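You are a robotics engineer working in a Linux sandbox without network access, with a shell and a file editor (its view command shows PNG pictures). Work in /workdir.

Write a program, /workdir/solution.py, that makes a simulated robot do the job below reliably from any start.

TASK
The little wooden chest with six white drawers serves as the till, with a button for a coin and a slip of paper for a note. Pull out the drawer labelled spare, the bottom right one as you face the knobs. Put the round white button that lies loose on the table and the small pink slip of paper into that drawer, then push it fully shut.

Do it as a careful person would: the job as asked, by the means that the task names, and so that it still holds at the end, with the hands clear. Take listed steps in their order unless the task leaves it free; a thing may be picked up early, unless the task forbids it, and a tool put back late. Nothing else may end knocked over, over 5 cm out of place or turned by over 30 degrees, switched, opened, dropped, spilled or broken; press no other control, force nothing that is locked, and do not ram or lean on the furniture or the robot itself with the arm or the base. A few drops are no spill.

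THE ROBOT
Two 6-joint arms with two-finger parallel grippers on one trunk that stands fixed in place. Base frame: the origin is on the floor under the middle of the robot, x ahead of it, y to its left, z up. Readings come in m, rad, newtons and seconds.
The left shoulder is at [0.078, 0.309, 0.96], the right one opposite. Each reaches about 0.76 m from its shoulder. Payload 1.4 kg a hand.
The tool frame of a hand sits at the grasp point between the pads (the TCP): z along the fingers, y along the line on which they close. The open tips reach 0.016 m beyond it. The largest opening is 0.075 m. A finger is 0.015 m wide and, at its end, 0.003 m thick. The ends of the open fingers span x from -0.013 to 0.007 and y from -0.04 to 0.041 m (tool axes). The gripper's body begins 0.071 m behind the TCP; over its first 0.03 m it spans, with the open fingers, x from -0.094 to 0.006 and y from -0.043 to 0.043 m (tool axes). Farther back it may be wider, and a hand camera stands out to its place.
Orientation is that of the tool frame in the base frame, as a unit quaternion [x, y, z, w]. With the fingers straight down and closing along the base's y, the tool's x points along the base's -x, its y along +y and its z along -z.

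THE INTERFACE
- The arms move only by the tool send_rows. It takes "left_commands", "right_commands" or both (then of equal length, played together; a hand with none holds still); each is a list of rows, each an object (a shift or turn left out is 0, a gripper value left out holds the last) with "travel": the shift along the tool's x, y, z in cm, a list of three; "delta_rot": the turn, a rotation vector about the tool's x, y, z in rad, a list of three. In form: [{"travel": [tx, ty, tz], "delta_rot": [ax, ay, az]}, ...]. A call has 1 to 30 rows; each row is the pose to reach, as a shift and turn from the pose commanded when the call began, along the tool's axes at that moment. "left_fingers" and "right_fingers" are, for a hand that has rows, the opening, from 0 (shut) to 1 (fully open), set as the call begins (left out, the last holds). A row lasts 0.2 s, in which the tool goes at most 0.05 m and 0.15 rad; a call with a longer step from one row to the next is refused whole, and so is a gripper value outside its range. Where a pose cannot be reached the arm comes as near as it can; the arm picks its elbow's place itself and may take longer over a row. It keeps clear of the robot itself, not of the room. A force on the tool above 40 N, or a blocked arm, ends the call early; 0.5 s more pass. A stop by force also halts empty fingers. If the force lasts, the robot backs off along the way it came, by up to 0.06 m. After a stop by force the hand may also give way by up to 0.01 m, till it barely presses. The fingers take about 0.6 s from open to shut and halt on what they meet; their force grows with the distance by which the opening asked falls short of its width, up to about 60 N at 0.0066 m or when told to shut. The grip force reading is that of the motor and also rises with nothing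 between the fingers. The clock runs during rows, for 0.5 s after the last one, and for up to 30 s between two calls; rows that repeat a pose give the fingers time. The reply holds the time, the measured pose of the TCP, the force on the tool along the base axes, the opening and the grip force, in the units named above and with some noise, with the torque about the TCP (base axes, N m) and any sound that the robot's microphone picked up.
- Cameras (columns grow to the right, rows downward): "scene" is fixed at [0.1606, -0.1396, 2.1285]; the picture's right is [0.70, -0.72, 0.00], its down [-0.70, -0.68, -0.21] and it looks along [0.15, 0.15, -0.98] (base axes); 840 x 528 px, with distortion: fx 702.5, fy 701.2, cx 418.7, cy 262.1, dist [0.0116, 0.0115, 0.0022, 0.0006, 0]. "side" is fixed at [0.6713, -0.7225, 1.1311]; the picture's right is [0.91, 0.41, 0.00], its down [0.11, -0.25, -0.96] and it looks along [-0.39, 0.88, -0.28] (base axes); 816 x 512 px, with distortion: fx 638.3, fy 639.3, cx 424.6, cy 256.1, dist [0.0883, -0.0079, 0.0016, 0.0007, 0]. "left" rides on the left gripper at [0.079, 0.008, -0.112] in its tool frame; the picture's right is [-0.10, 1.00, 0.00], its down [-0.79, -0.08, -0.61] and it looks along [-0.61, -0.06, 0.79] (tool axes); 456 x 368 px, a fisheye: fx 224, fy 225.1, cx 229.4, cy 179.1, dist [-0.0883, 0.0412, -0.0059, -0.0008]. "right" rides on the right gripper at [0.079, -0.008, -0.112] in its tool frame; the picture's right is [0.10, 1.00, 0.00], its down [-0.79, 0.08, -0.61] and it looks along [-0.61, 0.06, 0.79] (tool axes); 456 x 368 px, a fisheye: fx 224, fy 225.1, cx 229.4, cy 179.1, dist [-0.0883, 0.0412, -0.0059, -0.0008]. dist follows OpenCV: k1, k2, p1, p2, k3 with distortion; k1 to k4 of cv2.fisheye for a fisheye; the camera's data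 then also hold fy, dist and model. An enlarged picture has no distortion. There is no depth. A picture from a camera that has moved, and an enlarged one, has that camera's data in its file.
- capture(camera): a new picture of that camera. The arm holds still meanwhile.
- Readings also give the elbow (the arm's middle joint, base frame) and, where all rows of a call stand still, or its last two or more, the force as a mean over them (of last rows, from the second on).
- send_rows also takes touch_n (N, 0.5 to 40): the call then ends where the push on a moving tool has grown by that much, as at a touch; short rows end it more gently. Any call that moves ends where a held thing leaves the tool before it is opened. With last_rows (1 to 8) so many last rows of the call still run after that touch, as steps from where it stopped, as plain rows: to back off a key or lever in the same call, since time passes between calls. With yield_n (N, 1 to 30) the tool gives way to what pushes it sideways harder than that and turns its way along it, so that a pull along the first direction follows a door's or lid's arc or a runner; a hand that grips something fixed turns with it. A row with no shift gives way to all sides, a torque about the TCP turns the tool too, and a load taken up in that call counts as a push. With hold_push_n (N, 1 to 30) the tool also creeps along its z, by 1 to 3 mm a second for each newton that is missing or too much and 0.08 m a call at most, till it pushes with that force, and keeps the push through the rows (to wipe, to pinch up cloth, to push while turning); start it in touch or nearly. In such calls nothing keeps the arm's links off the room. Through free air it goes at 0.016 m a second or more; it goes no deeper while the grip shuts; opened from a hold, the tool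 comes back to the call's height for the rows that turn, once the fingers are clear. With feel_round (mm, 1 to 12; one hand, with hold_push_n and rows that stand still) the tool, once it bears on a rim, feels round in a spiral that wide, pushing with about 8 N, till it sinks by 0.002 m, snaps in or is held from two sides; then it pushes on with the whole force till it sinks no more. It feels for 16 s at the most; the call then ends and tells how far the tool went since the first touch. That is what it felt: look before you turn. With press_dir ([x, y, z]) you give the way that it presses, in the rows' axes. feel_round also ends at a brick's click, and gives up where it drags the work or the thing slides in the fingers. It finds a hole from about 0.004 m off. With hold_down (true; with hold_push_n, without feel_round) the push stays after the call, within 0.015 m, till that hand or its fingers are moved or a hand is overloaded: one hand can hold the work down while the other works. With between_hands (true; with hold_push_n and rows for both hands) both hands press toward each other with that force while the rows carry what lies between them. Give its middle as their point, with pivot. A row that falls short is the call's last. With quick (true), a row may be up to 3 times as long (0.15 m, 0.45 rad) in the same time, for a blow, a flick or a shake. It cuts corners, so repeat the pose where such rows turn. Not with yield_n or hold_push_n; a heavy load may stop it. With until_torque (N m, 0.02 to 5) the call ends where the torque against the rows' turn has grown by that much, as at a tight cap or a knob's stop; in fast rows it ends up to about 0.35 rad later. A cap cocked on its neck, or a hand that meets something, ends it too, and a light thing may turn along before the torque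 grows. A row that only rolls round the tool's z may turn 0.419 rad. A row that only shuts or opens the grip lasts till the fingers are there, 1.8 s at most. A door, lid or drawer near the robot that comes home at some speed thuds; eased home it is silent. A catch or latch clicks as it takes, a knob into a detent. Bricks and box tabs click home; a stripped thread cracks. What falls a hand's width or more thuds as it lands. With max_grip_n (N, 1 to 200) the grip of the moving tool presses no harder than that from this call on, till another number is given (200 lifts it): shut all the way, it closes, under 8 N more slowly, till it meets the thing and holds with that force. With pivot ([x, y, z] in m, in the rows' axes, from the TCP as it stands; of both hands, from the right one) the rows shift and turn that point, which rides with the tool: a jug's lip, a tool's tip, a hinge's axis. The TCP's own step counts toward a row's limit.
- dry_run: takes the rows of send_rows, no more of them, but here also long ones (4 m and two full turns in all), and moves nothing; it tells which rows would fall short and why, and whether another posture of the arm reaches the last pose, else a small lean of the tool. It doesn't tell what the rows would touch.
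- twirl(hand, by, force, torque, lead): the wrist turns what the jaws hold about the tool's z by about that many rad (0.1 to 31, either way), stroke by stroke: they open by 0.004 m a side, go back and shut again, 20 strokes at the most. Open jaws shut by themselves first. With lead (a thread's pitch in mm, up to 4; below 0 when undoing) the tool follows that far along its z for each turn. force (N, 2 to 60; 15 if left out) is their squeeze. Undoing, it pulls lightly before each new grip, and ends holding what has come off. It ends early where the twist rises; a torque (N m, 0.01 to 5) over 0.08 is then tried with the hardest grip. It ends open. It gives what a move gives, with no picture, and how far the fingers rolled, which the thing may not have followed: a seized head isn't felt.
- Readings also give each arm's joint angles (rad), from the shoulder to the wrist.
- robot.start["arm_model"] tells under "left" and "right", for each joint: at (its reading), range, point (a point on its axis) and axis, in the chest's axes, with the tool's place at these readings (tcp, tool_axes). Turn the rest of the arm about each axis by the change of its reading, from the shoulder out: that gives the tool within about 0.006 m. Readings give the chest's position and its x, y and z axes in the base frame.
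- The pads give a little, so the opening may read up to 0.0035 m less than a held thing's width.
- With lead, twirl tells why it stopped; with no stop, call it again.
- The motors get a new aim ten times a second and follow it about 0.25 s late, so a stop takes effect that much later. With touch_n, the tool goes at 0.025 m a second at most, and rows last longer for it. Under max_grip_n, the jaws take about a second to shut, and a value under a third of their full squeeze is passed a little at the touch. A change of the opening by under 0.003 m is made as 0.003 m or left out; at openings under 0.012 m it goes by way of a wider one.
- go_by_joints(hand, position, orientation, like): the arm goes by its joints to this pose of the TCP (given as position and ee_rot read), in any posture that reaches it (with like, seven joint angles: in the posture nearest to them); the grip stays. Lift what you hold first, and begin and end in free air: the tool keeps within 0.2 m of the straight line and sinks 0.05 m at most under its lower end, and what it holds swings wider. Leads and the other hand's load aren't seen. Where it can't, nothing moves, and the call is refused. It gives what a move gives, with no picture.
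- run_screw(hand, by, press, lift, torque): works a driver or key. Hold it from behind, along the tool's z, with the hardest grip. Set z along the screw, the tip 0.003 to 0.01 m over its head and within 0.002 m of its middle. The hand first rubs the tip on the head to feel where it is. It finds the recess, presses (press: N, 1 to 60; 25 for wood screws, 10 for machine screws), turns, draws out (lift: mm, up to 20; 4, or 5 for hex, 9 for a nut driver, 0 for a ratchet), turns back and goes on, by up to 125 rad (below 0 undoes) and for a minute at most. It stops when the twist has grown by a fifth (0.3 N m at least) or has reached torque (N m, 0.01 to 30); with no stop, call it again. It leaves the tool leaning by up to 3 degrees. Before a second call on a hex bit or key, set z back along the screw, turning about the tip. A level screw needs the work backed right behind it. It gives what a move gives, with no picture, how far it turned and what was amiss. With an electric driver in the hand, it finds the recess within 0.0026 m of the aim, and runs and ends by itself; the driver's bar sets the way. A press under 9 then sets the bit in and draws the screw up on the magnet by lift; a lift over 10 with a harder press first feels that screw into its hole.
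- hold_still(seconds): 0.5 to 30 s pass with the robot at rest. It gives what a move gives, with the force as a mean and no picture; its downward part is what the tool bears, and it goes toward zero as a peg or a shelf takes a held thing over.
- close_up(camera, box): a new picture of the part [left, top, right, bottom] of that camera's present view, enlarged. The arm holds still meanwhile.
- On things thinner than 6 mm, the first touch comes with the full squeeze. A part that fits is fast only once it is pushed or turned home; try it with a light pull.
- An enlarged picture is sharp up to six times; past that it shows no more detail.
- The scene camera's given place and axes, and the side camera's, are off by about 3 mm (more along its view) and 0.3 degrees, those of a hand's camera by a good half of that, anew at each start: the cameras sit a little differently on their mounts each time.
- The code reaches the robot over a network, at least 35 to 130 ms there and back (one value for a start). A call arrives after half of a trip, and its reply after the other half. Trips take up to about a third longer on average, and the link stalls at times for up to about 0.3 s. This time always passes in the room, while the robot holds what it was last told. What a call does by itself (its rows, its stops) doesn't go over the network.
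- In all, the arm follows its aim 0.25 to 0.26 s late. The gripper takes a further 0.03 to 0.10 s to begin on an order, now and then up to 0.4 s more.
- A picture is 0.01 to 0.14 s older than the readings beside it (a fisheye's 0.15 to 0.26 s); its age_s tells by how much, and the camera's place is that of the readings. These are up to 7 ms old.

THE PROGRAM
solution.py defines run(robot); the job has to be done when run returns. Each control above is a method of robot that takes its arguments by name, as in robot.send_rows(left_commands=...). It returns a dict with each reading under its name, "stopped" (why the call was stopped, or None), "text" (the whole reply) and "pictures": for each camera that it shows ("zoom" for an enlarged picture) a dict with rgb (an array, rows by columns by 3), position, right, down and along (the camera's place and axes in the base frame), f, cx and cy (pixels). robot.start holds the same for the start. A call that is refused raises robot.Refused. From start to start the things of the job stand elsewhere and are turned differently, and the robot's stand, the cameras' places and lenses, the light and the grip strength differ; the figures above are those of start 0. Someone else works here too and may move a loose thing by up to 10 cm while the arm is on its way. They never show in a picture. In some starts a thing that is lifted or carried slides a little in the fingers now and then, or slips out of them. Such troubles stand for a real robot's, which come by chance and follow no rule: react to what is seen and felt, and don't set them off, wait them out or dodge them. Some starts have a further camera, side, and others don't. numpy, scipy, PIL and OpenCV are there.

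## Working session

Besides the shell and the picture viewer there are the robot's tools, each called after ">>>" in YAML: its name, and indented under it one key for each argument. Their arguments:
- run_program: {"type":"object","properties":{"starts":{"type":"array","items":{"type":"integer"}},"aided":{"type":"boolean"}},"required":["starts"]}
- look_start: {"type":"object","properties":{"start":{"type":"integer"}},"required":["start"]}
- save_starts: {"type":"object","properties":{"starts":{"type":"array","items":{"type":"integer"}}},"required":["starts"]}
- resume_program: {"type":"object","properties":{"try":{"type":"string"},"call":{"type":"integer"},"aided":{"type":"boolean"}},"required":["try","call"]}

Start 0 reads:
time_s: 0.0
left_position: [0.2786, 0.4388, 1.003]
left_ee_rot: [-0.001, 1.0, 0.005, -0.001]
left_ft_force: [-0.2, 0.3, -0.1]
left_moment: [-0.01, 0.01, 0.0]
left_grip_width: 0.0749
left_finger_force: 0.1
left_joint angles: [-0.482, 0.094, 0.0, 1.637, 1.407, 1.581, -0.48]
left_elbow: [0.1, 0.3211, 1.223]
right_position: [0.2949, -0.1539, 1.0063]
right_ee_rot: [-0.003, 1.0, 0.004, 0.0]
right_ft_force: [0.0, -0.2, 0.7]
right_moment: [0.01, 0.02, 0.02]
right_grip_width: 0.0749
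right_finger_force: 0.1
right_joint angles: [0.478, 0.164, 0.0, 1.543, 1.431, 1.562, 0.475]
right_elbow: [0.1161, -0.2709, 1.22]
chest position: [0.0002, -0.0, 0.96]
chest axes: [[1.0, 0.0004, 0.0], [-0.0004, 1.0, 0.0], [0.0, 0.0, 1.0]]
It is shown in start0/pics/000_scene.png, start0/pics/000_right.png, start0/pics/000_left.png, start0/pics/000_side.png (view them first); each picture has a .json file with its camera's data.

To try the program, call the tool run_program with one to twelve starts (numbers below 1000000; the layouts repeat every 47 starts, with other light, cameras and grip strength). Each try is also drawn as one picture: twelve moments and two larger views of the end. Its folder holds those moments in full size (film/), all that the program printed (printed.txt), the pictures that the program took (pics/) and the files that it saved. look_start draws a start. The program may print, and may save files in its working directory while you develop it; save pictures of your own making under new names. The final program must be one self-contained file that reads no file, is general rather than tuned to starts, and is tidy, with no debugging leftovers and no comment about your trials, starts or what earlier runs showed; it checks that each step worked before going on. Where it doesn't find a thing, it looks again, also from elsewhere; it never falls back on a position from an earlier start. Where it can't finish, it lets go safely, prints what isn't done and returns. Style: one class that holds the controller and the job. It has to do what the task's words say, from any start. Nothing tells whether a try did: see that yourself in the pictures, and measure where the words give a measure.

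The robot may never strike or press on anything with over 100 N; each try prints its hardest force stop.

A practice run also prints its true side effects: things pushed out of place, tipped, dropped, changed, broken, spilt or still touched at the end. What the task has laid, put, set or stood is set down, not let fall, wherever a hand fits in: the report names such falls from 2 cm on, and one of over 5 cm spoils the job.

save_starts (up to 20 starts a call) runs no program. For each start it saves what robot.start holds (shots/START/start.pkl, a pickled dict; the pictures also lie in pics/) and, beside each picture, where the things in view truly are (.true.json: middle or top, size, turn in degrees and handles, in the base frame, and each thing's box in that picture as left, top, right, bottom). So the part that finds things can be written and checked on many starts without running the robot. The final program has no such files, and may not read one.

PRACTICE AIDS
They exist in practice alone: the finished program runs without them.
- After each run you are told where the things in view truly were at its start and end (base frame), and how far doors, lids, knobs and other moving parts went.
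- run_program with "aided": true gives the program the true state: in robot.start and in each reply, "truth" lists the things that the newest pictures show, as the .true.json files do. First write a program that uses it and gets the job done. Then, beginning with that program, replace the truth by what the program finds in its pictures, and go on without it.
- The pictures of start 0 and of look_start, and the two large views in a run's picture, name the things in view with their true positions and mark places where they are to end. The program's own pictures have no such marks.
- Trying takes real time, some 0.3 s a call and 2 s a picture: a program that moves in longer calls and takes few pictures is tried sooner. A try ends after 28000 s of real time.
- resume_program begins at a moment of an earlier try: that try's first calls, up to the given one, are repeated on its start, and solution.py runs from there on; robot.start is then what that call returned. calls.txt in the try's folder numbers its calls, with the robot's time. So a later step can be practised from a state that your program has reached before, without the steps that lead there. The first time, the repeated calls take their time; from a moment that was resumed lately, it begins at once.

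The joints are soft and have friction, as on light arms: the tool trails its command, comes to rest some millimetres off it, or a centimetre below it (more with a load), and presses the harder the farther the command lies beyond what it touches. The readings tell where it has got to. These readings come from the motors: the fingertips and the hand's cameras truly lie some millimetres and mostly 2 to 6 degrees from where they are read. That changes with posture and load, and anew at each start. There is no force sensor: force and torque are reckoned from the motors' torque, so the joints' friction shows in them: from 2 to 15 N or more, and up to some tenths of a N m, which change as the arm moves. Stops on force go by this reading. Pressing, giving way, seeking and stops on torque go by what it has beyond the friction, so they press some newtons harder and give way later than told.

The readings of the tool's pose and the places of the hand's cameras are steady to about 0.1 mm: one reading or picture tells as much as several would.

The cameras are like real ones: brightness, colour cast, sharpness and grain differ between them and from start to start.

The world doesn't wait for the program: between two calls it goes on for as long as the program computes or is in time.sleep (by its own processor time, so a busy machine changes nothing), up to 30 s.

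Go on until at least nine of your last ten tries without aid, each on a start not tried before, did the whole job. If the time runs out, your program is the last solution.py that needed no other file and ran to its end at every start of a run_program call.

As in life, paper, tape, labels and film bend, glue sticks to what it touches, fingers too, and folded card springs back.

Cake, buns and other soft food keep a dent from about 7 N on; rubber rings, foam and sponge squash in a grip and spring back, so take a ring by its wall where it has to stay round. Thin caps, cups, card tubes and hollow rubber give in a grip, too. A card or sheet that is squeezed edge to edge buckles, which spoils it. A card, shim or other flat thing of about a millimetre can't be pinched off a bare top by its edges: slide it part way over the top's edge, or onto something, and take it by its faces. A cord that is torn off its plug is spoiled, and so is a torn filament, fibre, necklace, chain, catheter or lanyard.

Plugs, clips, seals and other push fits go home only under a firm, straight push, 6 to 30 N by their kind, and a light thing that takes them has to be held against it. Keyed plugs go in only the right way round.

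```bash
cd /workdir; ls -laR . | head -50; cat start0/pics/*.json; nproc; python3 -c "import cv2, scipy, numpy; print(cv2.__version__, scipy.__version__, numpy.__version__)"; pip list 2>/dev/null
```

```text
.:
total 16
drwxr-xr-x  4 agent agent 4096 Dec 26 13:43 .
drwxr-xr-x 22 root  root  4096 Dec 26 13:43 ..
drwxr-xr-x  2 agent agent 4096 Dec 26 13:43 pics
drwxr-xr-x  3 agent agent 4096 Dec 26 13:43 start0

./pics:
total 8
drwxr-xr-x 2 agent agent 4096 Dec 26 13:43 .
drwxr-xr-x 4 agent agent 4096 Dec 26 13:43 ..

./start0:
total 12
drwxr-xr-x 3 agent agent 4096 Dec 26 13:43 .
drwxr-xr-x 4 agent agent 4096 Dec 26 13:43 ..
drwxr-xr-x 2 agent agent 4096 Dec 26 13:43 pics

./start0/pics:
total 1800
drwxr-xr-x 2 agent agent   4096 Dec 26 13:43 .
drwxr-xr-x 3 agent agent   4096 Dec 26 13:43 ..
-rw-r--r-- 1 agent agent    276 Jan  1  1970 000_left.json
-rw-r--r-- 1 agent agent 278795 Jan  1  1970 000_left.png
-rw-r--r-- 1 agent agent    276 Jan  1  1970 000_right.json
-rw-r--r-- 1 agent agent 266470 Jan  1  1970 000_right.png
-rw-r--r-- 1 agent agent    276 Jan  1  1970 000_scene.json
-rw-r--r-- 1 agent agent 681333 Jan  1  1970 000_scene.png
-rw-r--r-- 1 agent agent    275 Jan  1  1970 000_side.json
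-rw-r--r-- 1 agent agent 579363 Jan  1  1970 000_side.png
{"position": [0.2005, 0.4459, 1.1161], "right": [0.0959, 0.9954, 0.0097], "down": [0.7878, -0.0819, 0.6104], "along": [0.6084, -0.0509, -0.792], "f": 224.0, "cx": 229.4, "cy": 179.1, "fy": 225.1, "dist": [-0.0883, 0.0412, -0.0059, -0.0008], "model": "fisheye", "age_s": 0.182}{"position": [0.2159, -0.1621, 1.1179], "right": [-0.1023, 0.9947, 0.0078], "down": [0.7873, 0.0762, 0.6118], "along": [0.6079, 0.0687, -0.791], "f": 224.0, "cx": 229.4, "cy": 179.1, "fy": 225.1, "dist": [-0.0883, 0.0412, -0.0059, -0.0008], "model": "fisheye", "age_s": 0.213}{"position": [0.1606, -0.1396, 2.1285], "right": [0.6963, -0.7178, 0.0], "down": [-0.7016, -0.6805, -0.2113], "along": [0.1517, 0.1471, -0.9774], "f": 702.5, "cx": 418.7, "cy": 262.1, "fy": 701.2, "dist": [0.0116, 0.0115, 0.0022, 0.0006, 0], "model": "radial", "age_s": 0.104}{"position": [0.6713, -0.7225, 1.1311], "right": [0.9135, 0.4069, 0.0], "down": [0.113, -0.2537, -0.9606], "along": [-0.3909, 0.8775, -0.2778], "f": 638.3, "cx": 424.6, "cy": 256.1, "fy": 639.3, "dist": [0.0883, -0.0079, 0.0016, 0.0007, 0], "model": "radial", "age_s": 0.083}2
4.12.0 1.16.1 2.3.5
```

View /workdir/start0/pics/000_scene.png

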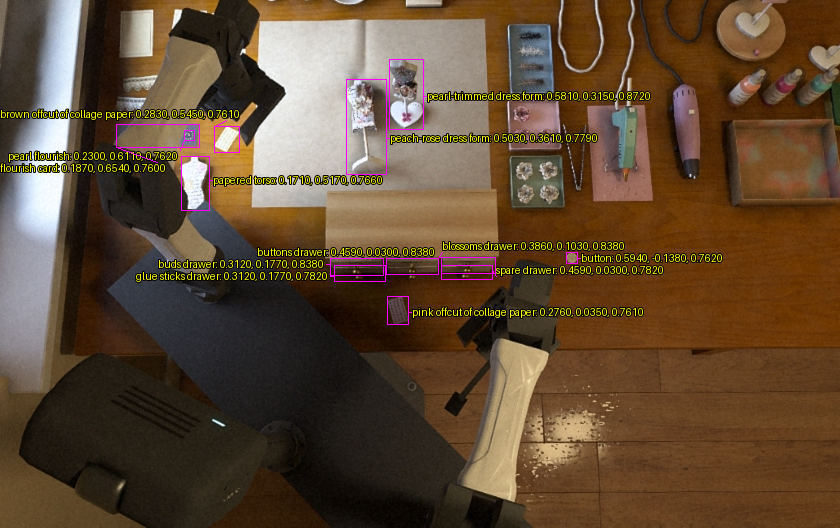

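View /workdir/start0/pics/000_right.png

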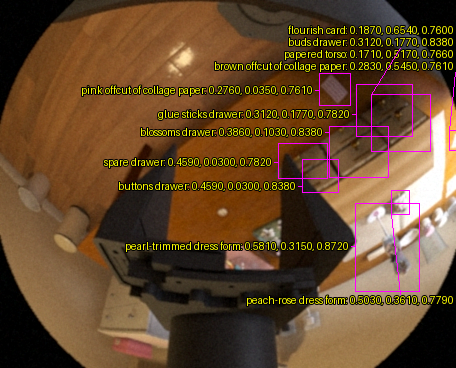

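View /workdir/start0/pics/000_left.png

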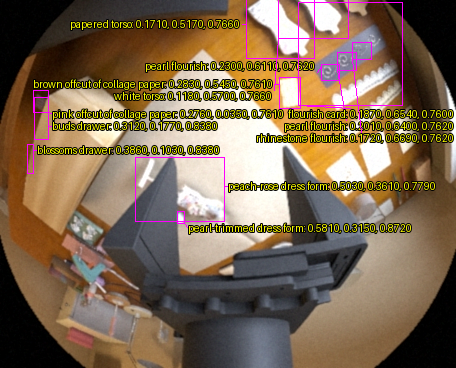

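View /workdir/start0/pics/000_side.png

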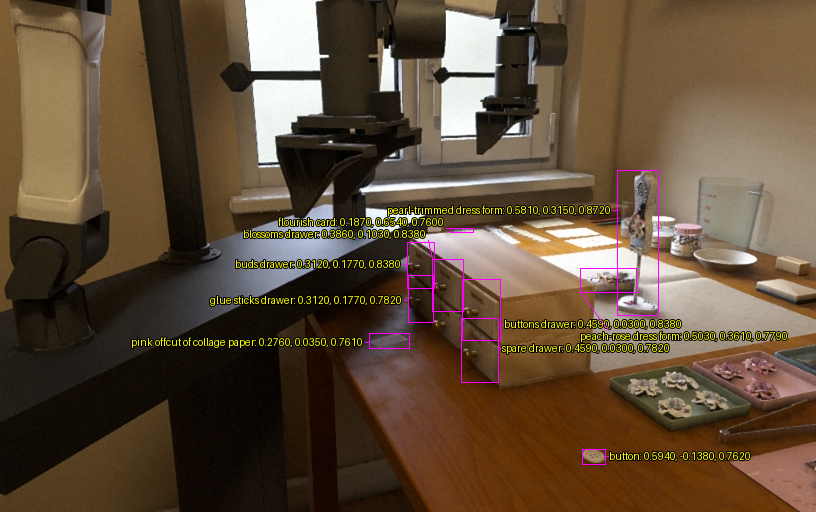

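>>> save_starts:
  starts: [0,1,2,3,4,5,6,7,8,9,10,11,12,13,14,15,16,17,18,19]

```text
shots/0: start.pkl, pics/000_scene.true.json, pics/000_right.true.json, pics/000_left.true.json, pics/000_side.true.json
shots/1: start.pkl, pics/000_scene.true.json, pics/000_right.true.json, pics/000_left.true.json, pics/000_side.true.json
shots/2: start.pkl, pics/000_scene.true.json, pics/000_right.true.json, pics/000_left.true.json, pics/000_side.true.json
shots/3: start.pkl, pics/000_scene.true.json, pics/000_right.true.json, pics/000_left.true.json, pics/000_side.true.json
shots/4: start.pkl, pics/000_scene.true.json, pics/000_right.true.json, pics/000_left.true.json, pics/000_side.true.json
shots/5: start.pkl, pics/000_scene.true.json, pics/000_right.true.json, pics/000_left.true.json, pics/000_side.true.json
shots/6: start.pkl, pics/000_scene.true.json, pics/000_right.true.json, pics/000_left.true.json, pics/000_side.true.json
shots/7: start.pkl, pics/000_scene.true.json, pics/000_right.true.json, pics/000_left.true.json, pics/000_side.true.json
shots/8: start.pkl, pics/000_scene.true.json, pics/000_right.true.json, pics/000_left.true.json, pics/000_side.true.json
shots/9: start.pkl, pics/000_scene.true.json, pics/000_right.true.json, pics/000_left.true.json, pics/000_side.true.json
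shots/10: start.pkl, pics/000_scene.true.json, pics/000_right.true.json, pics/000_left.true.json, pics/000_side.true.json
shots/11: start.pkl, pics/000_scene.true.json, pics/000_right.true.json, pics/000_left.true.json, pics/000_side.true.json
shots/12: start.pkl, pics/000_scene.true.json, pics/000_right.true.json, pics/000_left.true.json, pics/000_side.true.json
shots/13: start.pkl, pics/000_scene.true.json, pics/000_right.true.json, pics/000_left.true.json, pics/000_side.true.json
shots/14: start.pkl, pics/000_scene.true.json, pics/000_right.true.json, pics/000_left.true.json, pics/000_side.true.json
shots/15: start.pkl, pics/000_scene.true.json, pics/000_right.true.json, pics/000_left.true.json, pics/000_side.true.json
shots/16: start.pkl, pics/000_scene.true.json, pics/000_right.true.json, pics/000_left.true.json, pics/000_side.true.json
shots/17: start.pkl, pics/000_scene.true.json, pics/000_right.true.json, pics/000_left.true.json, pics/000_side.true.json
shots/18: start.pkl, pics/000_scene.true.json, pics/000_right.true.json, pics/000_left.true.json, pics/000_side.true.json
shots/19: start.pkl, pics/000_scene.true.json, pics/000_right.true.json, pics/000_left.true.json, pics/000_side.true.json
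```

>>> save_starts:
  starts: [20,21,22,23,24,25,26,27,28,29,30,31,32,33,34,35,36,37,38,39]

```text
shots/20: start.pkl, pics/000_scene.true.json, pics/000_right.true.json, pics/000_left.true.json, pics/000_side.true.json
shots/21: start.pkl, pics/000_scene.true.json, pics/000_right.true.json, pics/000_left.true.json, pics/000_side.true.json
shots/22: start.pkl, pics/000_scene.true.json, pics/000_right.true.json, pics/000_left.true.json, pics/000_side.true.json
shots/23: start.pkl, pics/000_scene.true.json, pics/000_right.true.json, pics/000_left.true.json, pics/000_side.true.json
shots/24: start.pkl, pics/000_scene.true.json, pics/000_right.true.json, pics/000_left.true.json, pics/000_side.true.json
shots/25: start.pkl, pics/000_scene.true.json, pics/000_right.true.json, pics/000_left.true.json, pics/000_side.true.json
shots/26: start.pkl, pics/000_scene.true.json, pics/000_right.true.json, pics/000_left.true.json, pics/000_side.true.json
shots/27: start.pkl, pics/000_scene.true.json, pics/000_right.true.json, pics/000_left.true.json, pics/000_side.true.json
shots/28: start.pkl, pics/000_scene.true.json, pics/000_right.true.json, pics/000_left.true.json, pics/000_side.true.json
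shots/29: start.pkl, pics/000_scene.true.json, pics/000_right.true.json, pics/000_left.true.json, pics/000_side.true.json
shots/30: start.pkl, pics/000_scene.true.json, pics/000_right.true.json, pics/000_left.true.json, pics/000_side.true.json
shots/31: start.pkl, pics/000_scene.true.json, pics/000_right.true.json, pics/000_left.true.json, pics/000_side.true.json
shots/32: start.pkl, pics/000_scene.true.json, pics/000_right.true.json, pics/000_left.true.json, pics/000_side.true.json
shots/33: start.pkl, pics/000_scene.true.json, pics/000_right.true.json, pics/000_left.true.json, pics/000_side.true.json
shots/34: start.pkl, pics/000_scene.true.json, pics/000_right.true.json, pics/000_left.true.json, pics/000_side.true.json
shots/35: start.pkl, pics/000_scene.true.json, pics/000_right.true.json, pics/000_left.true.json, pics/000_side.true.json
shots/36: start.pkl, pics/000_scene.true.json, pics/000_right.true.json, pics/000_left.true.json, pics/000_side.true.json
shots/37: start.pkl, pics/000_scene.true.json, pics/000_right.true.json, pics/000_left.true.json, pics/000_side.true.json
shots/38: start.pkl, pics/000_scene.true.json, pics/000_right.true.json, pics/000_left.true.json, pics/000_side.true.json
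shots/39: start.pkl, pics/000_scene.true.json, pics/000_right.true.json, pics/000_left.true.json, pics/000_side.true.json
```

```bash
cd /workdir; mkdir -p dev; cat > dev/summ.py <<'E'
import json,pickle,glob,os,sys
import numpy as np
for i in sorted(int(x) for x in os.listdir('shots')):
    s=pickle.load(open(f'shots/{i}/start.pkl','rb'))
    th={}
    for f in glob.glob(f'shots/{i}/pics/*.true.json'):
        for t in json.load(open(f))['things']:
            th.setdefault(t['name'],t)
    d=th.get('spare drawer');b=th.get('button');p=th.get('pink offcut of collage paper')
    ax=np.array(d['axis'][:2]);ax/=np.linalg.norm(ax); h=np.array(d['handles'][0][:2]); r=np.array([-ax[1],ax[0]])
    def loc(c): 
        v=np.array(c[:2])-h; return np.round([v@ax,v@r],3)
    print(i,list(s['pictures'])[3:],'knob',d['handles'][0],'ang',round(np.degrees(np.arctan2(ax[1],ax[0]))),'now',d['now'],'btn',b and b['centre'],b and loc(b['centre']),'slip',p and p['centre'],p and loc(p['centre']), 'cam',s['pictures']['scene']['position'], s['right_position'], s['chest position'])
E
python3 dev/summ.py
```

```text
0 ['side'] knob [0.413, -0.016, 0.785] ang -135 now 0.0 btn [0.594, -0.138, 0.762] [-0.042  0.214] slip [0.276, 0.035, 0.761] [ 0.061 -0.133] cam [ 0.1606 -0.1396  2.1285] [0.2949, -0.1539, 1.0063] [0.0002, -0.0, 0.96]
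1 ['side'] knob [0.413, 0.054, 0.785] ang -135 now 0.0 btn [0.436, -0.005, 0.762] [0.025 0.058] slip [0.276, 0.106, 0.761] [ 0.06  -0.134] cam [ 0.0768 -0.0541  2.0481] [0.3061, -0.2975, 1.0054] [0.0001, 0.0003, 0.9601]
2 ['side'] knob [0.413, -0.017, 0.785] ang -135 now 0.0 btn [0.486, -0.246, 0.762] [0.11  0.214] slip [0.276, 0.035, 0.761] [ 0.06  -0.134] cam [0.1546 0.0773 1.781 ] [0.3118, -0.2412, 1.03] [-0.0003, 0.0001, 0.9598]
3 ['side'] knob [0.413, -0.016, 0.785] ang -135 now 0.0 btn [0.317, -0.1, 0.762] [ 0.127 -0.008] slip [0.276, 0.035, 0.761] [ 0.061 -0.133] cam [ 0.269  -0.1035  2.0835] [0.2802, -0.1802, 1.0055] [-0.0001, -0.0001, 0.9601]
4 ['side'] knob [0.413, -0.016, 0.785] ang -135 now 0.0 btn [0.324, -0.102, 0.762] [ 0.124 -0.002] slip [0.276, 0.035, 0.761] [ 0.061 -0.133] cam [ 0.0686 -0.1792  1.6816] [0.2771, -0.1839, 1.0058] [-0.0001, -0.0001, 0.9599]
5 ['side'] knob [0.413, -0.016, 0.785] ang -135 now 0.0 btn [0.357, -0.109, 0.762] [0.105 0.026] slip [0.276, 0.035, 0.761] [ 0.061 -0.133] cam [ 0.0429 -0.052   1.6897] [0.303, -0.1382, 1.0061] [-0.0001, 0.0, 0.9598]
6 ['side'] knob [0.413, -0.017, 0.785] ang -135 now 0.0 btn [0.521, -0.098, 0.762] [-0.019  0.134] slip [0.276, 0.035, 0.761] [ 0.06  -0.134] cam [ 0.4108 -0.6349  1.3698] [0.2456, -0.1215, 1.033] [0.0003, -0.0001, 0.9601]
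7 ['side'] knob [0.413, 0.054, 0.785] ang -135 now 0.0 btn [0.489, -0.161, 0.762] [0.098 0.206] slip [0.276, 0.106, 0.761] [ 0.06  -0.134] cam [ 0.1327 -0.1182  1.7727] [0.3056, -0.2983, 1.0269] [0.0002, 0.0, 0.9599]
8 ['side'] knob [0.413, -0.016, 0.785] ang -135 now 0.0 btn [0.487, -0.142, 0.762] [0.037 0.141] slip [0.276, 0.035, 0.761] [ 0.061 -0.133] cam [ 0.1909 -0.0471  1.7561] [0.2865, -0.1687, 1.006] [-0.0001, -0.0001, 0.9602]
9 ['side'] knob [0.413, -0.016, 0.785] ang -135 now 0.0 btn [0.523, -0.169, 0.762] [0.03  0.186] slip [0.276, 0.035, 0.761] [ 0.061 -0.133] cam [0.0361 0.0055 1.7379] [0.2854, -0.171, 1.0061] [0.0, -0.0, 0.9601]
10 ['side'] knob [0.449, 0.019, 0.785] ang -135 now 0.0 btn [0.515, -0.153, 0.762] [0.075 0.168] slip [0.311, 0.071, 0.761] [ 0.061 -0.134] cam [ 0.1139 -0.9281  1.4987] [0.3007, -0.1391, 1.0055] [-0.0, -0.0001, 0.96]
11 ['side'] knob [0.449, 0.019, 0.785] ang -135 now 0.0 btn [0.433, 0.027, 0.762] [ 0.006 -0.017] slip [0.311, 0.071, 0.761] [ 0.061 -0.134] cam [0.1934 0.0018 1.7097] [0.2538, -0.099, 1.0066] [-0.0001, -0.0001, 0.9599]
12 ['side'] knob [0.378, 0.019, 0.785] ang -135 now 0.0 btn [0.424, -0.156, 0.762] [0.091 0.156] slip [0.24, 0.071, 0.761] [ 0.061 -0.134] cam [0.1704 0.0524 2.1236] [0.3051, -0.2996, 1.0041] [0.0002, -0.0, 0.96]
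13 ['side'] knob [0.413, -0.017, 0.785] ang -135 now 0.0 btn [0.521, -0.228, 0.762] [0.073 0.226] slip [0.276, 0.035, 0.761] [ 0.06  -0.134] cam [ 0.957  -0.3509  1.4089] [0.3217, -0.2283, 1.0066] [-0.0, 0.0001, 0.9598]
14 ['side'] knob [0.449, 0.019, 0.785] ang -135 now 0.0 btn [0.487, -0.044, 0.762] [0.018 0.071] slip [0.311, 0.071, 0.761] [ 0.061 -0.134] cam [0.0765 0.0961 1.6658] [0.2947, -0.154, 1.0062] [-0.0001, 0.0001, 0.9597]
15 ['side'] knob [0.413, -0.017, 0.785] ang -135 now 0.0 btn [0.453, -0.176, 0.762] [0.084 0.141] slip [0.276, 0.035, 0.761] [ 0.06  -0.134] cam [0.1493 0.0281 1.755 ] [0.3238, -0.224, 1.0064] [0.0001, -0.0001, 0.96]
16 ['side'] knob [0.378, 0.019, 0.785] ang -135 now 0.0 btn [0.417, -0.154, 0.762] [0.095 0.15 ] slip [0.24, 0.071, 0.761] [ 0.061 -0.134] cam [ 0.1655 -0.0034  1.7743] [0.306, -0.3018, 1.0043] [-0.0002, 0.0, 0.9598]
17 ['side'] knob [0.413, -0.016, 0.785] ang -135 now 0.0 btn [0.514, -0.21, 0.762] [0.066 0.209] slip [0.276, 0.035, 0.761] [ 0.061 -0.133] cam [ 1.1922 -0.4389  1.6366] [0.2923, -0.1619, 1.0063] [0.0001, -0.0002, 0.9601]
18 ['side'] knob [0.413, -0.017, 0.785] ang -135 now 0.0 btn [0.434, -0.165, 0.762] [0.09 0.12] slip [0.276, 0.035, 0.761] [ 0.06  -0.134] cam [ 0.7965 -0.3558  1.4406] [0.2313, -0.1456, 1.0345] [-0.0002, -0.0001, 0.96]
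19 ['side'] knob [0.378, 0.019, 0.785] ang -135 now 0.0 btn [0.473, -0.216, 0.762] [0.099 0.233] slip [0.24, 0.071, 0.761] [ 0.061 -0.134] cam [ 0.206  -0.0693  2.1451] [0.3053, -0.3011, 1.0049] [0.0001, -0.0, 0.9599]
20 ['side'] knob [0.413, -0.016, 0.785] ang -135 now 0.0 btn [0.43, -0.124, 0.762] [0.064 0.088] slip [0.276, 0.035, 0.761] [ 0.061 -0.133] cam [ 0.099  -0.0385  1.6775] [0.3035, -0.1371, 1.0062] [-0.0, 0.0001, 0.9597]
21 ['side'] knob [0.449, 0.019, 0.785] ang -135 now 0.0 btn [0.583, 0.018, 0.762] [-0.094  0.095] slip [0.311, 0.071, 0.761] [ 0.061 -0.134] cam [ 0.3132 -0.0408  1.7635] [0.3116, -0.1232, 1.0065] [0.0002, -0.0001, 0.96]
22 ['side'] knob [0.413, -0.016, 0.785] ang -135 now 0.0 btn [0.448, -0.15, 0.762] [0.07 0.12] slip [0.276, 0.035, 0.761] [ 0.061 -0.133] cam [0.0267 0.0602 1.7222] [0.2875, -0.1694, 1.0065] [0.0, 0.0, 0.96]
23 ['side'] knob [0.413, -0.016, 0.785] ang -135 now 0.0 btn [0.448, -0.093, 0.762] [0.03  0.079] slip [0.276, 0.035, 0.761] [ 0.061 -0.133] cam [ 0.1752 -0.0215  1.7449] [0.2943, -0.1522, 1.006] [0.0, 0.0001, 0.9601]
24 ['side'] knob [0.413, -0.016, 0.785] ang -135 now 0.0 btn [0.352, -0.049, 0.762] [ 0.066 -0.02 ] slip [0.276, 0.035, 0.761] [ 0.061 -0.133] cam [ 0.0475 -0.1698  1.66  ] [0.2796, -0.1814, 1.006] [0.0, 0.0, 0.96]
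25 ['side'] knob [0.378, 0.019, 0.785] ang -135 now 0.0 btn [0.296, -0.045, 0.762] [ 0.103 -0.013] slip [0.24, 0.071, 0.761] [ 0.061 -0.134] cam [0.1412 0.0511 1.6956] [0.3075, -0.2995, 1.0062] [-0.0001, 0.0001, 0.96]
26 ['side'] knob [0.413, -0.016, 0.785] ang -135 now 0.0 btn [0.539, -0.028, 0.762] [-0.081  0.098] slip [0.276, 0.035, 0.761] [ 0.061 -0.133] cam [0.1774 0.0338 1.7264] [0.2805, -0.1784, 1.0064] [-0.0, 0.0001, 0.9601]
27 ['side'] knob [0.449, 0.019, 0.785] ang -135 now 0.0 btn [0.576, -0.162, 0.762] [0.038 0.218] slip [0.311, 0.071, 0.761] [ 0.061 -0.134] cam [ 0.267  -0.1306  1.7219] [0.2902, -0.1602, 1.0057] [-0.0001, -0.0, 0.96]
28 ['side'] knob [0.413, -0.016, 0.785] ang -135 now 0.0 btn [0.417, -0.124, 0.762] [0.074 0.079] slip [0.276, 0.035, 0.761] [ 0.061 -0.133] cam [0.0944 0.0253 1.728 ] [0.304, -0.1454, 1.0094] [0.0, -0.0002, 0.9601]
29 ['side'] knob [0.378, 0.019, 0.785] ang -135 now 0.0 btn [0.557, -0.048, 0.762] [-0.079  0.174] slip [0.24, 0.071, 0.761] [ 0.061 -0.134] cam [ 0.0836 -0.1886  1.714 ] [0.3027, -0.3004, 1.0034] [-0.0, 0.0, 0.9599]
30 ['side'] knob [0.413, -0.016, 0.785] ang -135 now 0.0 btn [0.506, -0.12, 0.762] [0.008 0.139] slip [0.276, 0.035, 0.761] [ 0.061 -0.133] cam [0.0944 0.0073 1.7476] [0.2957, -0.1504, 1.0058] [-0.0001, -0.0001, 0.9599]
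31 ['side'] knob [0.381, 0.016, 0.785] ang -135 now 0.0 btn [0.396, -0.055, 0.762] [0.04  0.061] slip [0.24, 0.071, 0.761] [ 0.061 -0.139] cam [ 1.5220e-01 -6.0000e-04  1.7701e+00] [0.3059, -0.3002, 1.0047] [0.0, -0.0001, 0.9601]
32 ['side'] knob [0.449, 0.019, 0.785] ang -135 now 0.0 btn [0.408, -0.119, 0.762] [0.127 0.069] slip [0.311, 0.071, 0.761] [ 0.061 -0.134] cam [0.1496 0.0834 1.7525] [0.3066, -0.1287, 1.0064] [0.0001, 0.0, 0.9601]
33 ['side'] knob [0.413, -0.016, 0.785] ang -135 now 0.0 btn [0.544, -0.037, 0.762] [-0.078  0.107] slip [0.276, 0.035, 0.761] [ 0.061 -0.133] cam [0.1806 0.0253 1.7288] [0.2825, -0.177, 1.0061] [0.0001, -0.0001, 0.9599]
34 ['side'] knob [0.449, 0.019, 0.785] ang -135 now 0.0 btn [0.503, -0.071, 0.762] [0.025 0.102] slip [0.311, 0.071, 0.761] [ 0.061 -0.134] cam [0.1392 0.052  1.7461] [0.3034, -0.1479, 1.0093] [0.0001, -0.0, 0.96]
35 ['side'] knob [0.413, -0.016, 0.785] ang -135 now 0.0 btn [0.557, -0.219, 0.762] [0.042 0.245] slip [0.276, 0.035, 0.761] [ 0.061 -0.133] cam [4.120e-02 1.000e-03 1.749e+00] [0.2793, -0.1825, 1.0064] [-0.0001, -0.0001, 0.96]
36 ['side'] knob [0.379, 0.017, 0.785] ang -135 now 0.0002 btn [0.305, -0.069, 0.762] [0.113 0.009] slip [0.24, 0.071, 0.761] [ 0.061 -0.136] cam [ 0.1867 -0.0394  1.7754] [0.3054, -0.3003, 1.0058] [0.0001, -0.0001, 0.9599]
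37 ['side'] knob [0.413, -0.016, 0.785] ang -135 now 0.0 btn [0.535, -0.025, 0.762] [-0.08   0.093] slip [0.276, 0.035, 0.761] [ 0.061 -0.133] cam [0.2165 0.0071 2.1188] [0.3, -0.1454, 1.0062] [-0.0001, -0.0001, 0.96]
38 ['side'] knob [0.378, 0.019, 0.785] ang -135 now 0.0 btn [0.517, -0.162, 0.762] [0.03  0.226] slip [0.24, 0.071, 0.761] [ 0.061 -0.134] cam [ 0.0958 -0.0914  2.1268] [0.3053, -0.2981, 1.0047] [-0.0002, 0.0002, 0.9598]
39 ['side'] knob [0.413, -0.016, 0.785] ang -135 now 0.0 btn [0.423, -0.198, 0.762] [0.122 0.136] slip [0.276, 0.035, 0.761] [ 0.061 -0.133] cam [ 0.7292 -0.4853  1.8516] [0.2824, -0.1782, 1.0064] [0.0, 0.0, 0.9599]
```

>>> save_starts:
  starts: [40,41,42,43,44,45,46,47,48,49,50,51,52,53,54,55,56,57,58,59]

```text
shots/40: start.pkl, pics/000_scene.true.json, pics/000_right.true.json, pics/000_left.true.json, pics/000_side.true.json
shots/41: start.pkl, pics/000_scene.true.json, pics/000_right.true.json, pics/000_left.true.json, pics/000_side.true.json
shots/42: start.pkl, pics/000_scene.true.json, pics/000_right.true.json, pics/000_left.true.json, pics/000_side.true.json
shots/43: start.pkl, pics/000_scene.true.json, pics/000_right.true.json, pics/000_left.true.json, pics/000_side.true.json
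shots/44: start.pkl, pics/000_scene.true.json, pics/000_right.true.json, pics/000_left.true.json, pics/000_side.true.json
shots/45: start.pkl, pics/000_scene.true.json, pics/000_right.true.json, pics/000_left.true.json, pics/000_side.true.json
shots/46: start.pkl, pics/000_scene.true.json, pics/000_right.true.json, pics/000_left.true.json, pics/000_side.true.json
shots/47: start.pkl, pics/000_scene.true.json, pics/000_right.true.json, pics/000_left.true.json, pics/000_side.true.json
shots/48: start.pkl, pics/000_scene.true.json, pics/000_right.true.json, pics/000_left.true.json, pics/000_side.true.json
shots/49: start.pkl, pics/000_scene.true.json, pics/000_right.true.json, pics/000_left.true.json, pics/000_side.true.json
shots/50: start.pkl, pics/000_scene.true.json, pics/000_right.true.json, pics/000_left.true.json, pics/000_side.true.json
shots/51: start.pkl, pics/000_scene.true.json, pics/000_right.true.json, pics/000_left.true.json, pics/000_side.true.json
shots/52: start.pkl, pics/000_scene.true.json, pics/000_right.true.json, pics/000_left.true.json, pics/000_side.true.json
shots/53: start.pkl, pics/000_scene.true.json, pics/000_right.true.json, pics/000_left.true.json, pics/000_side.true.json
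shots/54: start.pkl, pics/000_scene.true.json, pics/000_right.true.json, pics/000_left.true.json, pics/000_side.true.json
shots/55: start.pkl, pics/000_scene.true.json, pics/000_right.true.json, pics/000_left.true.json, pics/000_side.true.json
shots/56: start.pkl, pics/000_scene.true.json, pics/000_right.true.json, pics/000_left.true.json, pics/000_side.true.json
shots/57: start.pkl, pics/000_scene.true.json, pics/000_right.true.json, pics/000_left.true.json, pics/000_side.true.json
shots/58: start.pkl, pics/000_scene.true.json, pics/000_right.true.json, pics/000_left.true.json, pics/000_side.true.json
shots/59: start.pkl, pics/000_scene.true.json, pics/000_right.true.json, pics/000_left.true.json, pics/000_side.true.json
```

```bash
cd /workdir; python3 dev/summ.py | tail -20; cat > dev/mont.py <<'E'
import pickle,sys,cv2,numpy as np
cam=sys.argv[1]; ids=[int(x) for x in sys.argv[3:]]
ims=[]
for i in ids:
    s=pickle.load(open(f'shots/{i}/start.pkl','rb'))
    im=s['pictures'][cam]['rgb'][:,:,::-1].copy()
    im=cv2.resize(im,(840,528)) if cam in('scene','side') else cv2.resize(im,(456,368))
    cv2.putText(im,str(i),(5,25),0,0.9,(0,255,255),2); ims.append(im)
n=2 if cam in('scene','side') else 4
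while len(ims)%n: ims.append(ims[0]*0)
cv2.imwrite(sys.argv[2],np.vstack([np.hstack(ims[k:k+n]) for k in range(0,len(ims),n)]))
E
python3 dev/mont.py scene /tmp/m1.png 1 2 6 10 11 13; python3 dev/mont.py scene /tmp/m2.png 17 18 21 31 36 39
```

```text
40 ['side'] knob [0.413, -0.016, 0.785] ang -135 now 0.0 btn [0.428, -0.047, 0.762] [0.011 0.033] slip [0.276, 0.035, 0.761] [ 0.061 -0.133] cam [ 0.064  -0.0118  1.7088] [0.3037, -0.1409, 1.0064] [0.0001, -0.0001, 0.9599]
41 ['side'] knob [0.378, 0.019, 0.785] ang -135 now 0.0 btn [0.491, -0.136, 0.762] [0.03 0.19] slip [0.24, 0.071, 0.761] [ 0.061 -0.134] cam [ 0.1219 -0.0493  1.767 ] [0.3061, -0.2994, 1.0051] [0.0, -0.0001, 0.96]
42 ['side'] knob [0.413, -0.017, 0.785] ang -135 now 0.0 btn [0.493, -0.235, 0.762] [0.098 0.211] slip [0.276, 0.035, 0.761] [ 0.06  -0.134] cam [ 0.7751 -0.4731  1.4725] [0.3203, -0.2305, 1.0062] [-0.0001, -0.0001, 0.9599]
43 ['side'] knob [0.449, 0.019, 0.785] ang -135 now 0.0 btn [0.459, -0.121, 0.762] [0.092 0.106] slip [0.311, 0.071, 0.761] [ 0.061 -0.134] cam [0.2209 0.0896 1.7583] [0.3062, -0.1344, 1.0063] [0.0, 0.0, 0.9602]
44 ['side'] knob [0.413, -0.017, 0.785] ang -135 now 0.0 btn [0.472, -0.117, 0.762] [0.029 0.112] slip [0.276, 0.035, 0.761] [ 0.06  -0.134] cam [ 0.0878 -0.1793  1.6484] [0.3285, -0.2193, 1.0064] [0.0001, -0.0, 0.9599]
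45 ['side'] knob [0.413, -0.017, 0.785] ang -135 now 0.0 btn [0.564, -0.065, 0.762] [-0.073  0.141] slip [0.276, 0.035, 0.761] [ 0.06  -0.134] cam [ 0.0574 -0.0525  1.74  ] [0.3075, -0.1269, 1.0065] [0.0001, 0.0001, 0.9599]
46 ['side'] knob [0.378, 0.019, 0.785] ang -135 now 0.0 btn [0.534, -0.002, 0.762] [-0.095  0.125] slip [0.24, 0.071, 0.761] [ 0.061 -0.134] cam [ 0.1425 -0.0643  2.0805] [0.3052, -0.2992, 1.0059] [0.0, 0.0001, 0.9601]
47 ['side'] knob [0.413, -0.017, 0.785] ang -135 now 0.0 btn [0.594, -0.139, 0.762] [-0.042  0.214] slip [0.276, 0.035, 0.761] [ 0.06  -0.134] cam [0.1106 0.0275 1.7746] [0.2844, -0.1733, 1.0328] [-0.0, 0.0, 0.96]
48 ['side'] knob [0.413, 0.054, 0.785] ang -135 now 0.0 btn [0.436, -0.005, 0.762] [0.025 0.058] slip [0.276, 0.106, 0.761] [ 0.06  -0.134] cam [0.2031 0.0155 1.7169] [0.3058, -0.2977, 1.0063] [-0.0001, -0.0001, 0.9601]
49 ['side'] knob [0.413, -0.016, 0.785] ang -135 now 0.0 btn [0.487, -0.246, 0.762] [0.11  0.215] slip [0.276, 0.035, 0.761] [ 0.061 -0.133] cam [0.3479 0.1174 1.7978] [0.2923, -0.1622, 1.0062] [-0.0002, -0.0001, 0.9599]
50 ['side'] knob [0.413, -0.016, 0.785] ang -135 now 0.0 btn [0.317, -0.1, 0.762] [ 0.127 -0.008] slip [0.276, 0.035, 0.761] [ 0.061 -0.133] cam [ 0.0749 -0.0397  1.7088] [0.3007, -0.1432, 1.0058] [-0.0, -0.0002, 0.9602]
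51 ['side'] knob [0.413, -0.016, 0.785] ang -135 now 0.0 btn [0.324, -0.102, 0.762] [ 0.124 -0.002] slip [0.276, 0.035, 0.761] [ 0.061 -0.133] cam [0.1432 0.0261 1.7416] [0.3017, -0.1364, 1.0065] [-0.0001, 0.0, 0.96]
52 ['side'] knob [0.413, -0.016, 0.785] ang -135 now 0.0 btn [0.357, -0.109, 0.762] [0.105 0.026] slip [0.276, 0.035, 0.761] [ 0.061 -0.133] cam [ 0.0508 -0.1296  1.6794] [0.2821, -0.1764, 1.0062] [-0.0002, 0.0001, 0.96]
53 ['side'] knob [0.413, -0.016, 0.785] ang -135 now 0.0 btn [0.521, -0.098, 0.762] [-0.018  0.134] slip [0.276, 0.035, 0.761] [ 0.061 -0.133] cam [ 0.2611 -0.047   1.7198] [0.2874, -0.1646, 1.0059] [0.0003, 0.0, 0.96]
54 ['side'] knob [0.413, 0.054, 0.785] ang -135 now 0.0 btn [0.489, -0.161, 0.762] [0.098 0.206] slip [0.276, 0.106, 0.761] [ 0.06  -0.134] cam [0.1075 0.0449 1.6991] [0.3055, -0.3006, 1.0051] [0.0, 0.0001, 0.9601]
55 ['side'] knob [0.413, -0.016, 0.785] ang -135 now 0.0 btn [0.487, -0.142, 0.762] [0.037 0.141] slip [0.276, 0.035, 0.761] [ 0.061 -0.133] cam [ 0.1701 -0.0743  1.6965] [0.2861, -0.1691, 1.0058] [-0.0001, 0.0001, 0.9599]
56 ['side'] knob [0.413, -0.016, 0.785] ang -135 now 0.0 btn [0.523, -0.169, 0.762] [0.03  0.186] slip [0.276, 0.035, 0.761] [ 0.061 -0.133] cam [0.4073 0.1399 1.7828] [0.2996, -0.1446, 1.0062] [0.0001, -0.0002, 0.96]
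57 ['side'] knob [0.449, 0.019, 0.785] ang -135 now 0.0 btn [0.515, -0.153, 0.762] [0.075 0.168] slip [0.311, 0.071, 0.761] [ 0.061 -0.134] cam [ 0.1565 -0.0723  2.1128] [0.3063, -0.1313, 1.0062] [0.0001, 0.0001, 0.96]
58 ['side'] knob [0.449, 0.019, 0.785] ang -135 now 0.0 btn [0.433, 0.027, 0.762] [ 0.006 -0.017] slip [0.311, 0.071, 0.761] [ 0.061 -0.134] cam [0.1751 0.0927 1.707 ] [0.2555, -0.0992, 1.0059] [0.0, 0.0, 0.9599]
59 ['side'] knob [0.378, 0.019, 0.785] ang -135 now 0.0 btn [0.424, -0.156, 0.762] [0.091 0.156] slip [0.24, 0.071, 0.761] [ 0.061 -0.134] cam [0.1623 0.0081 1.7679] [0.3051, -0.301, 1.0034] [0.0001, 0.0001, 0.96]
```

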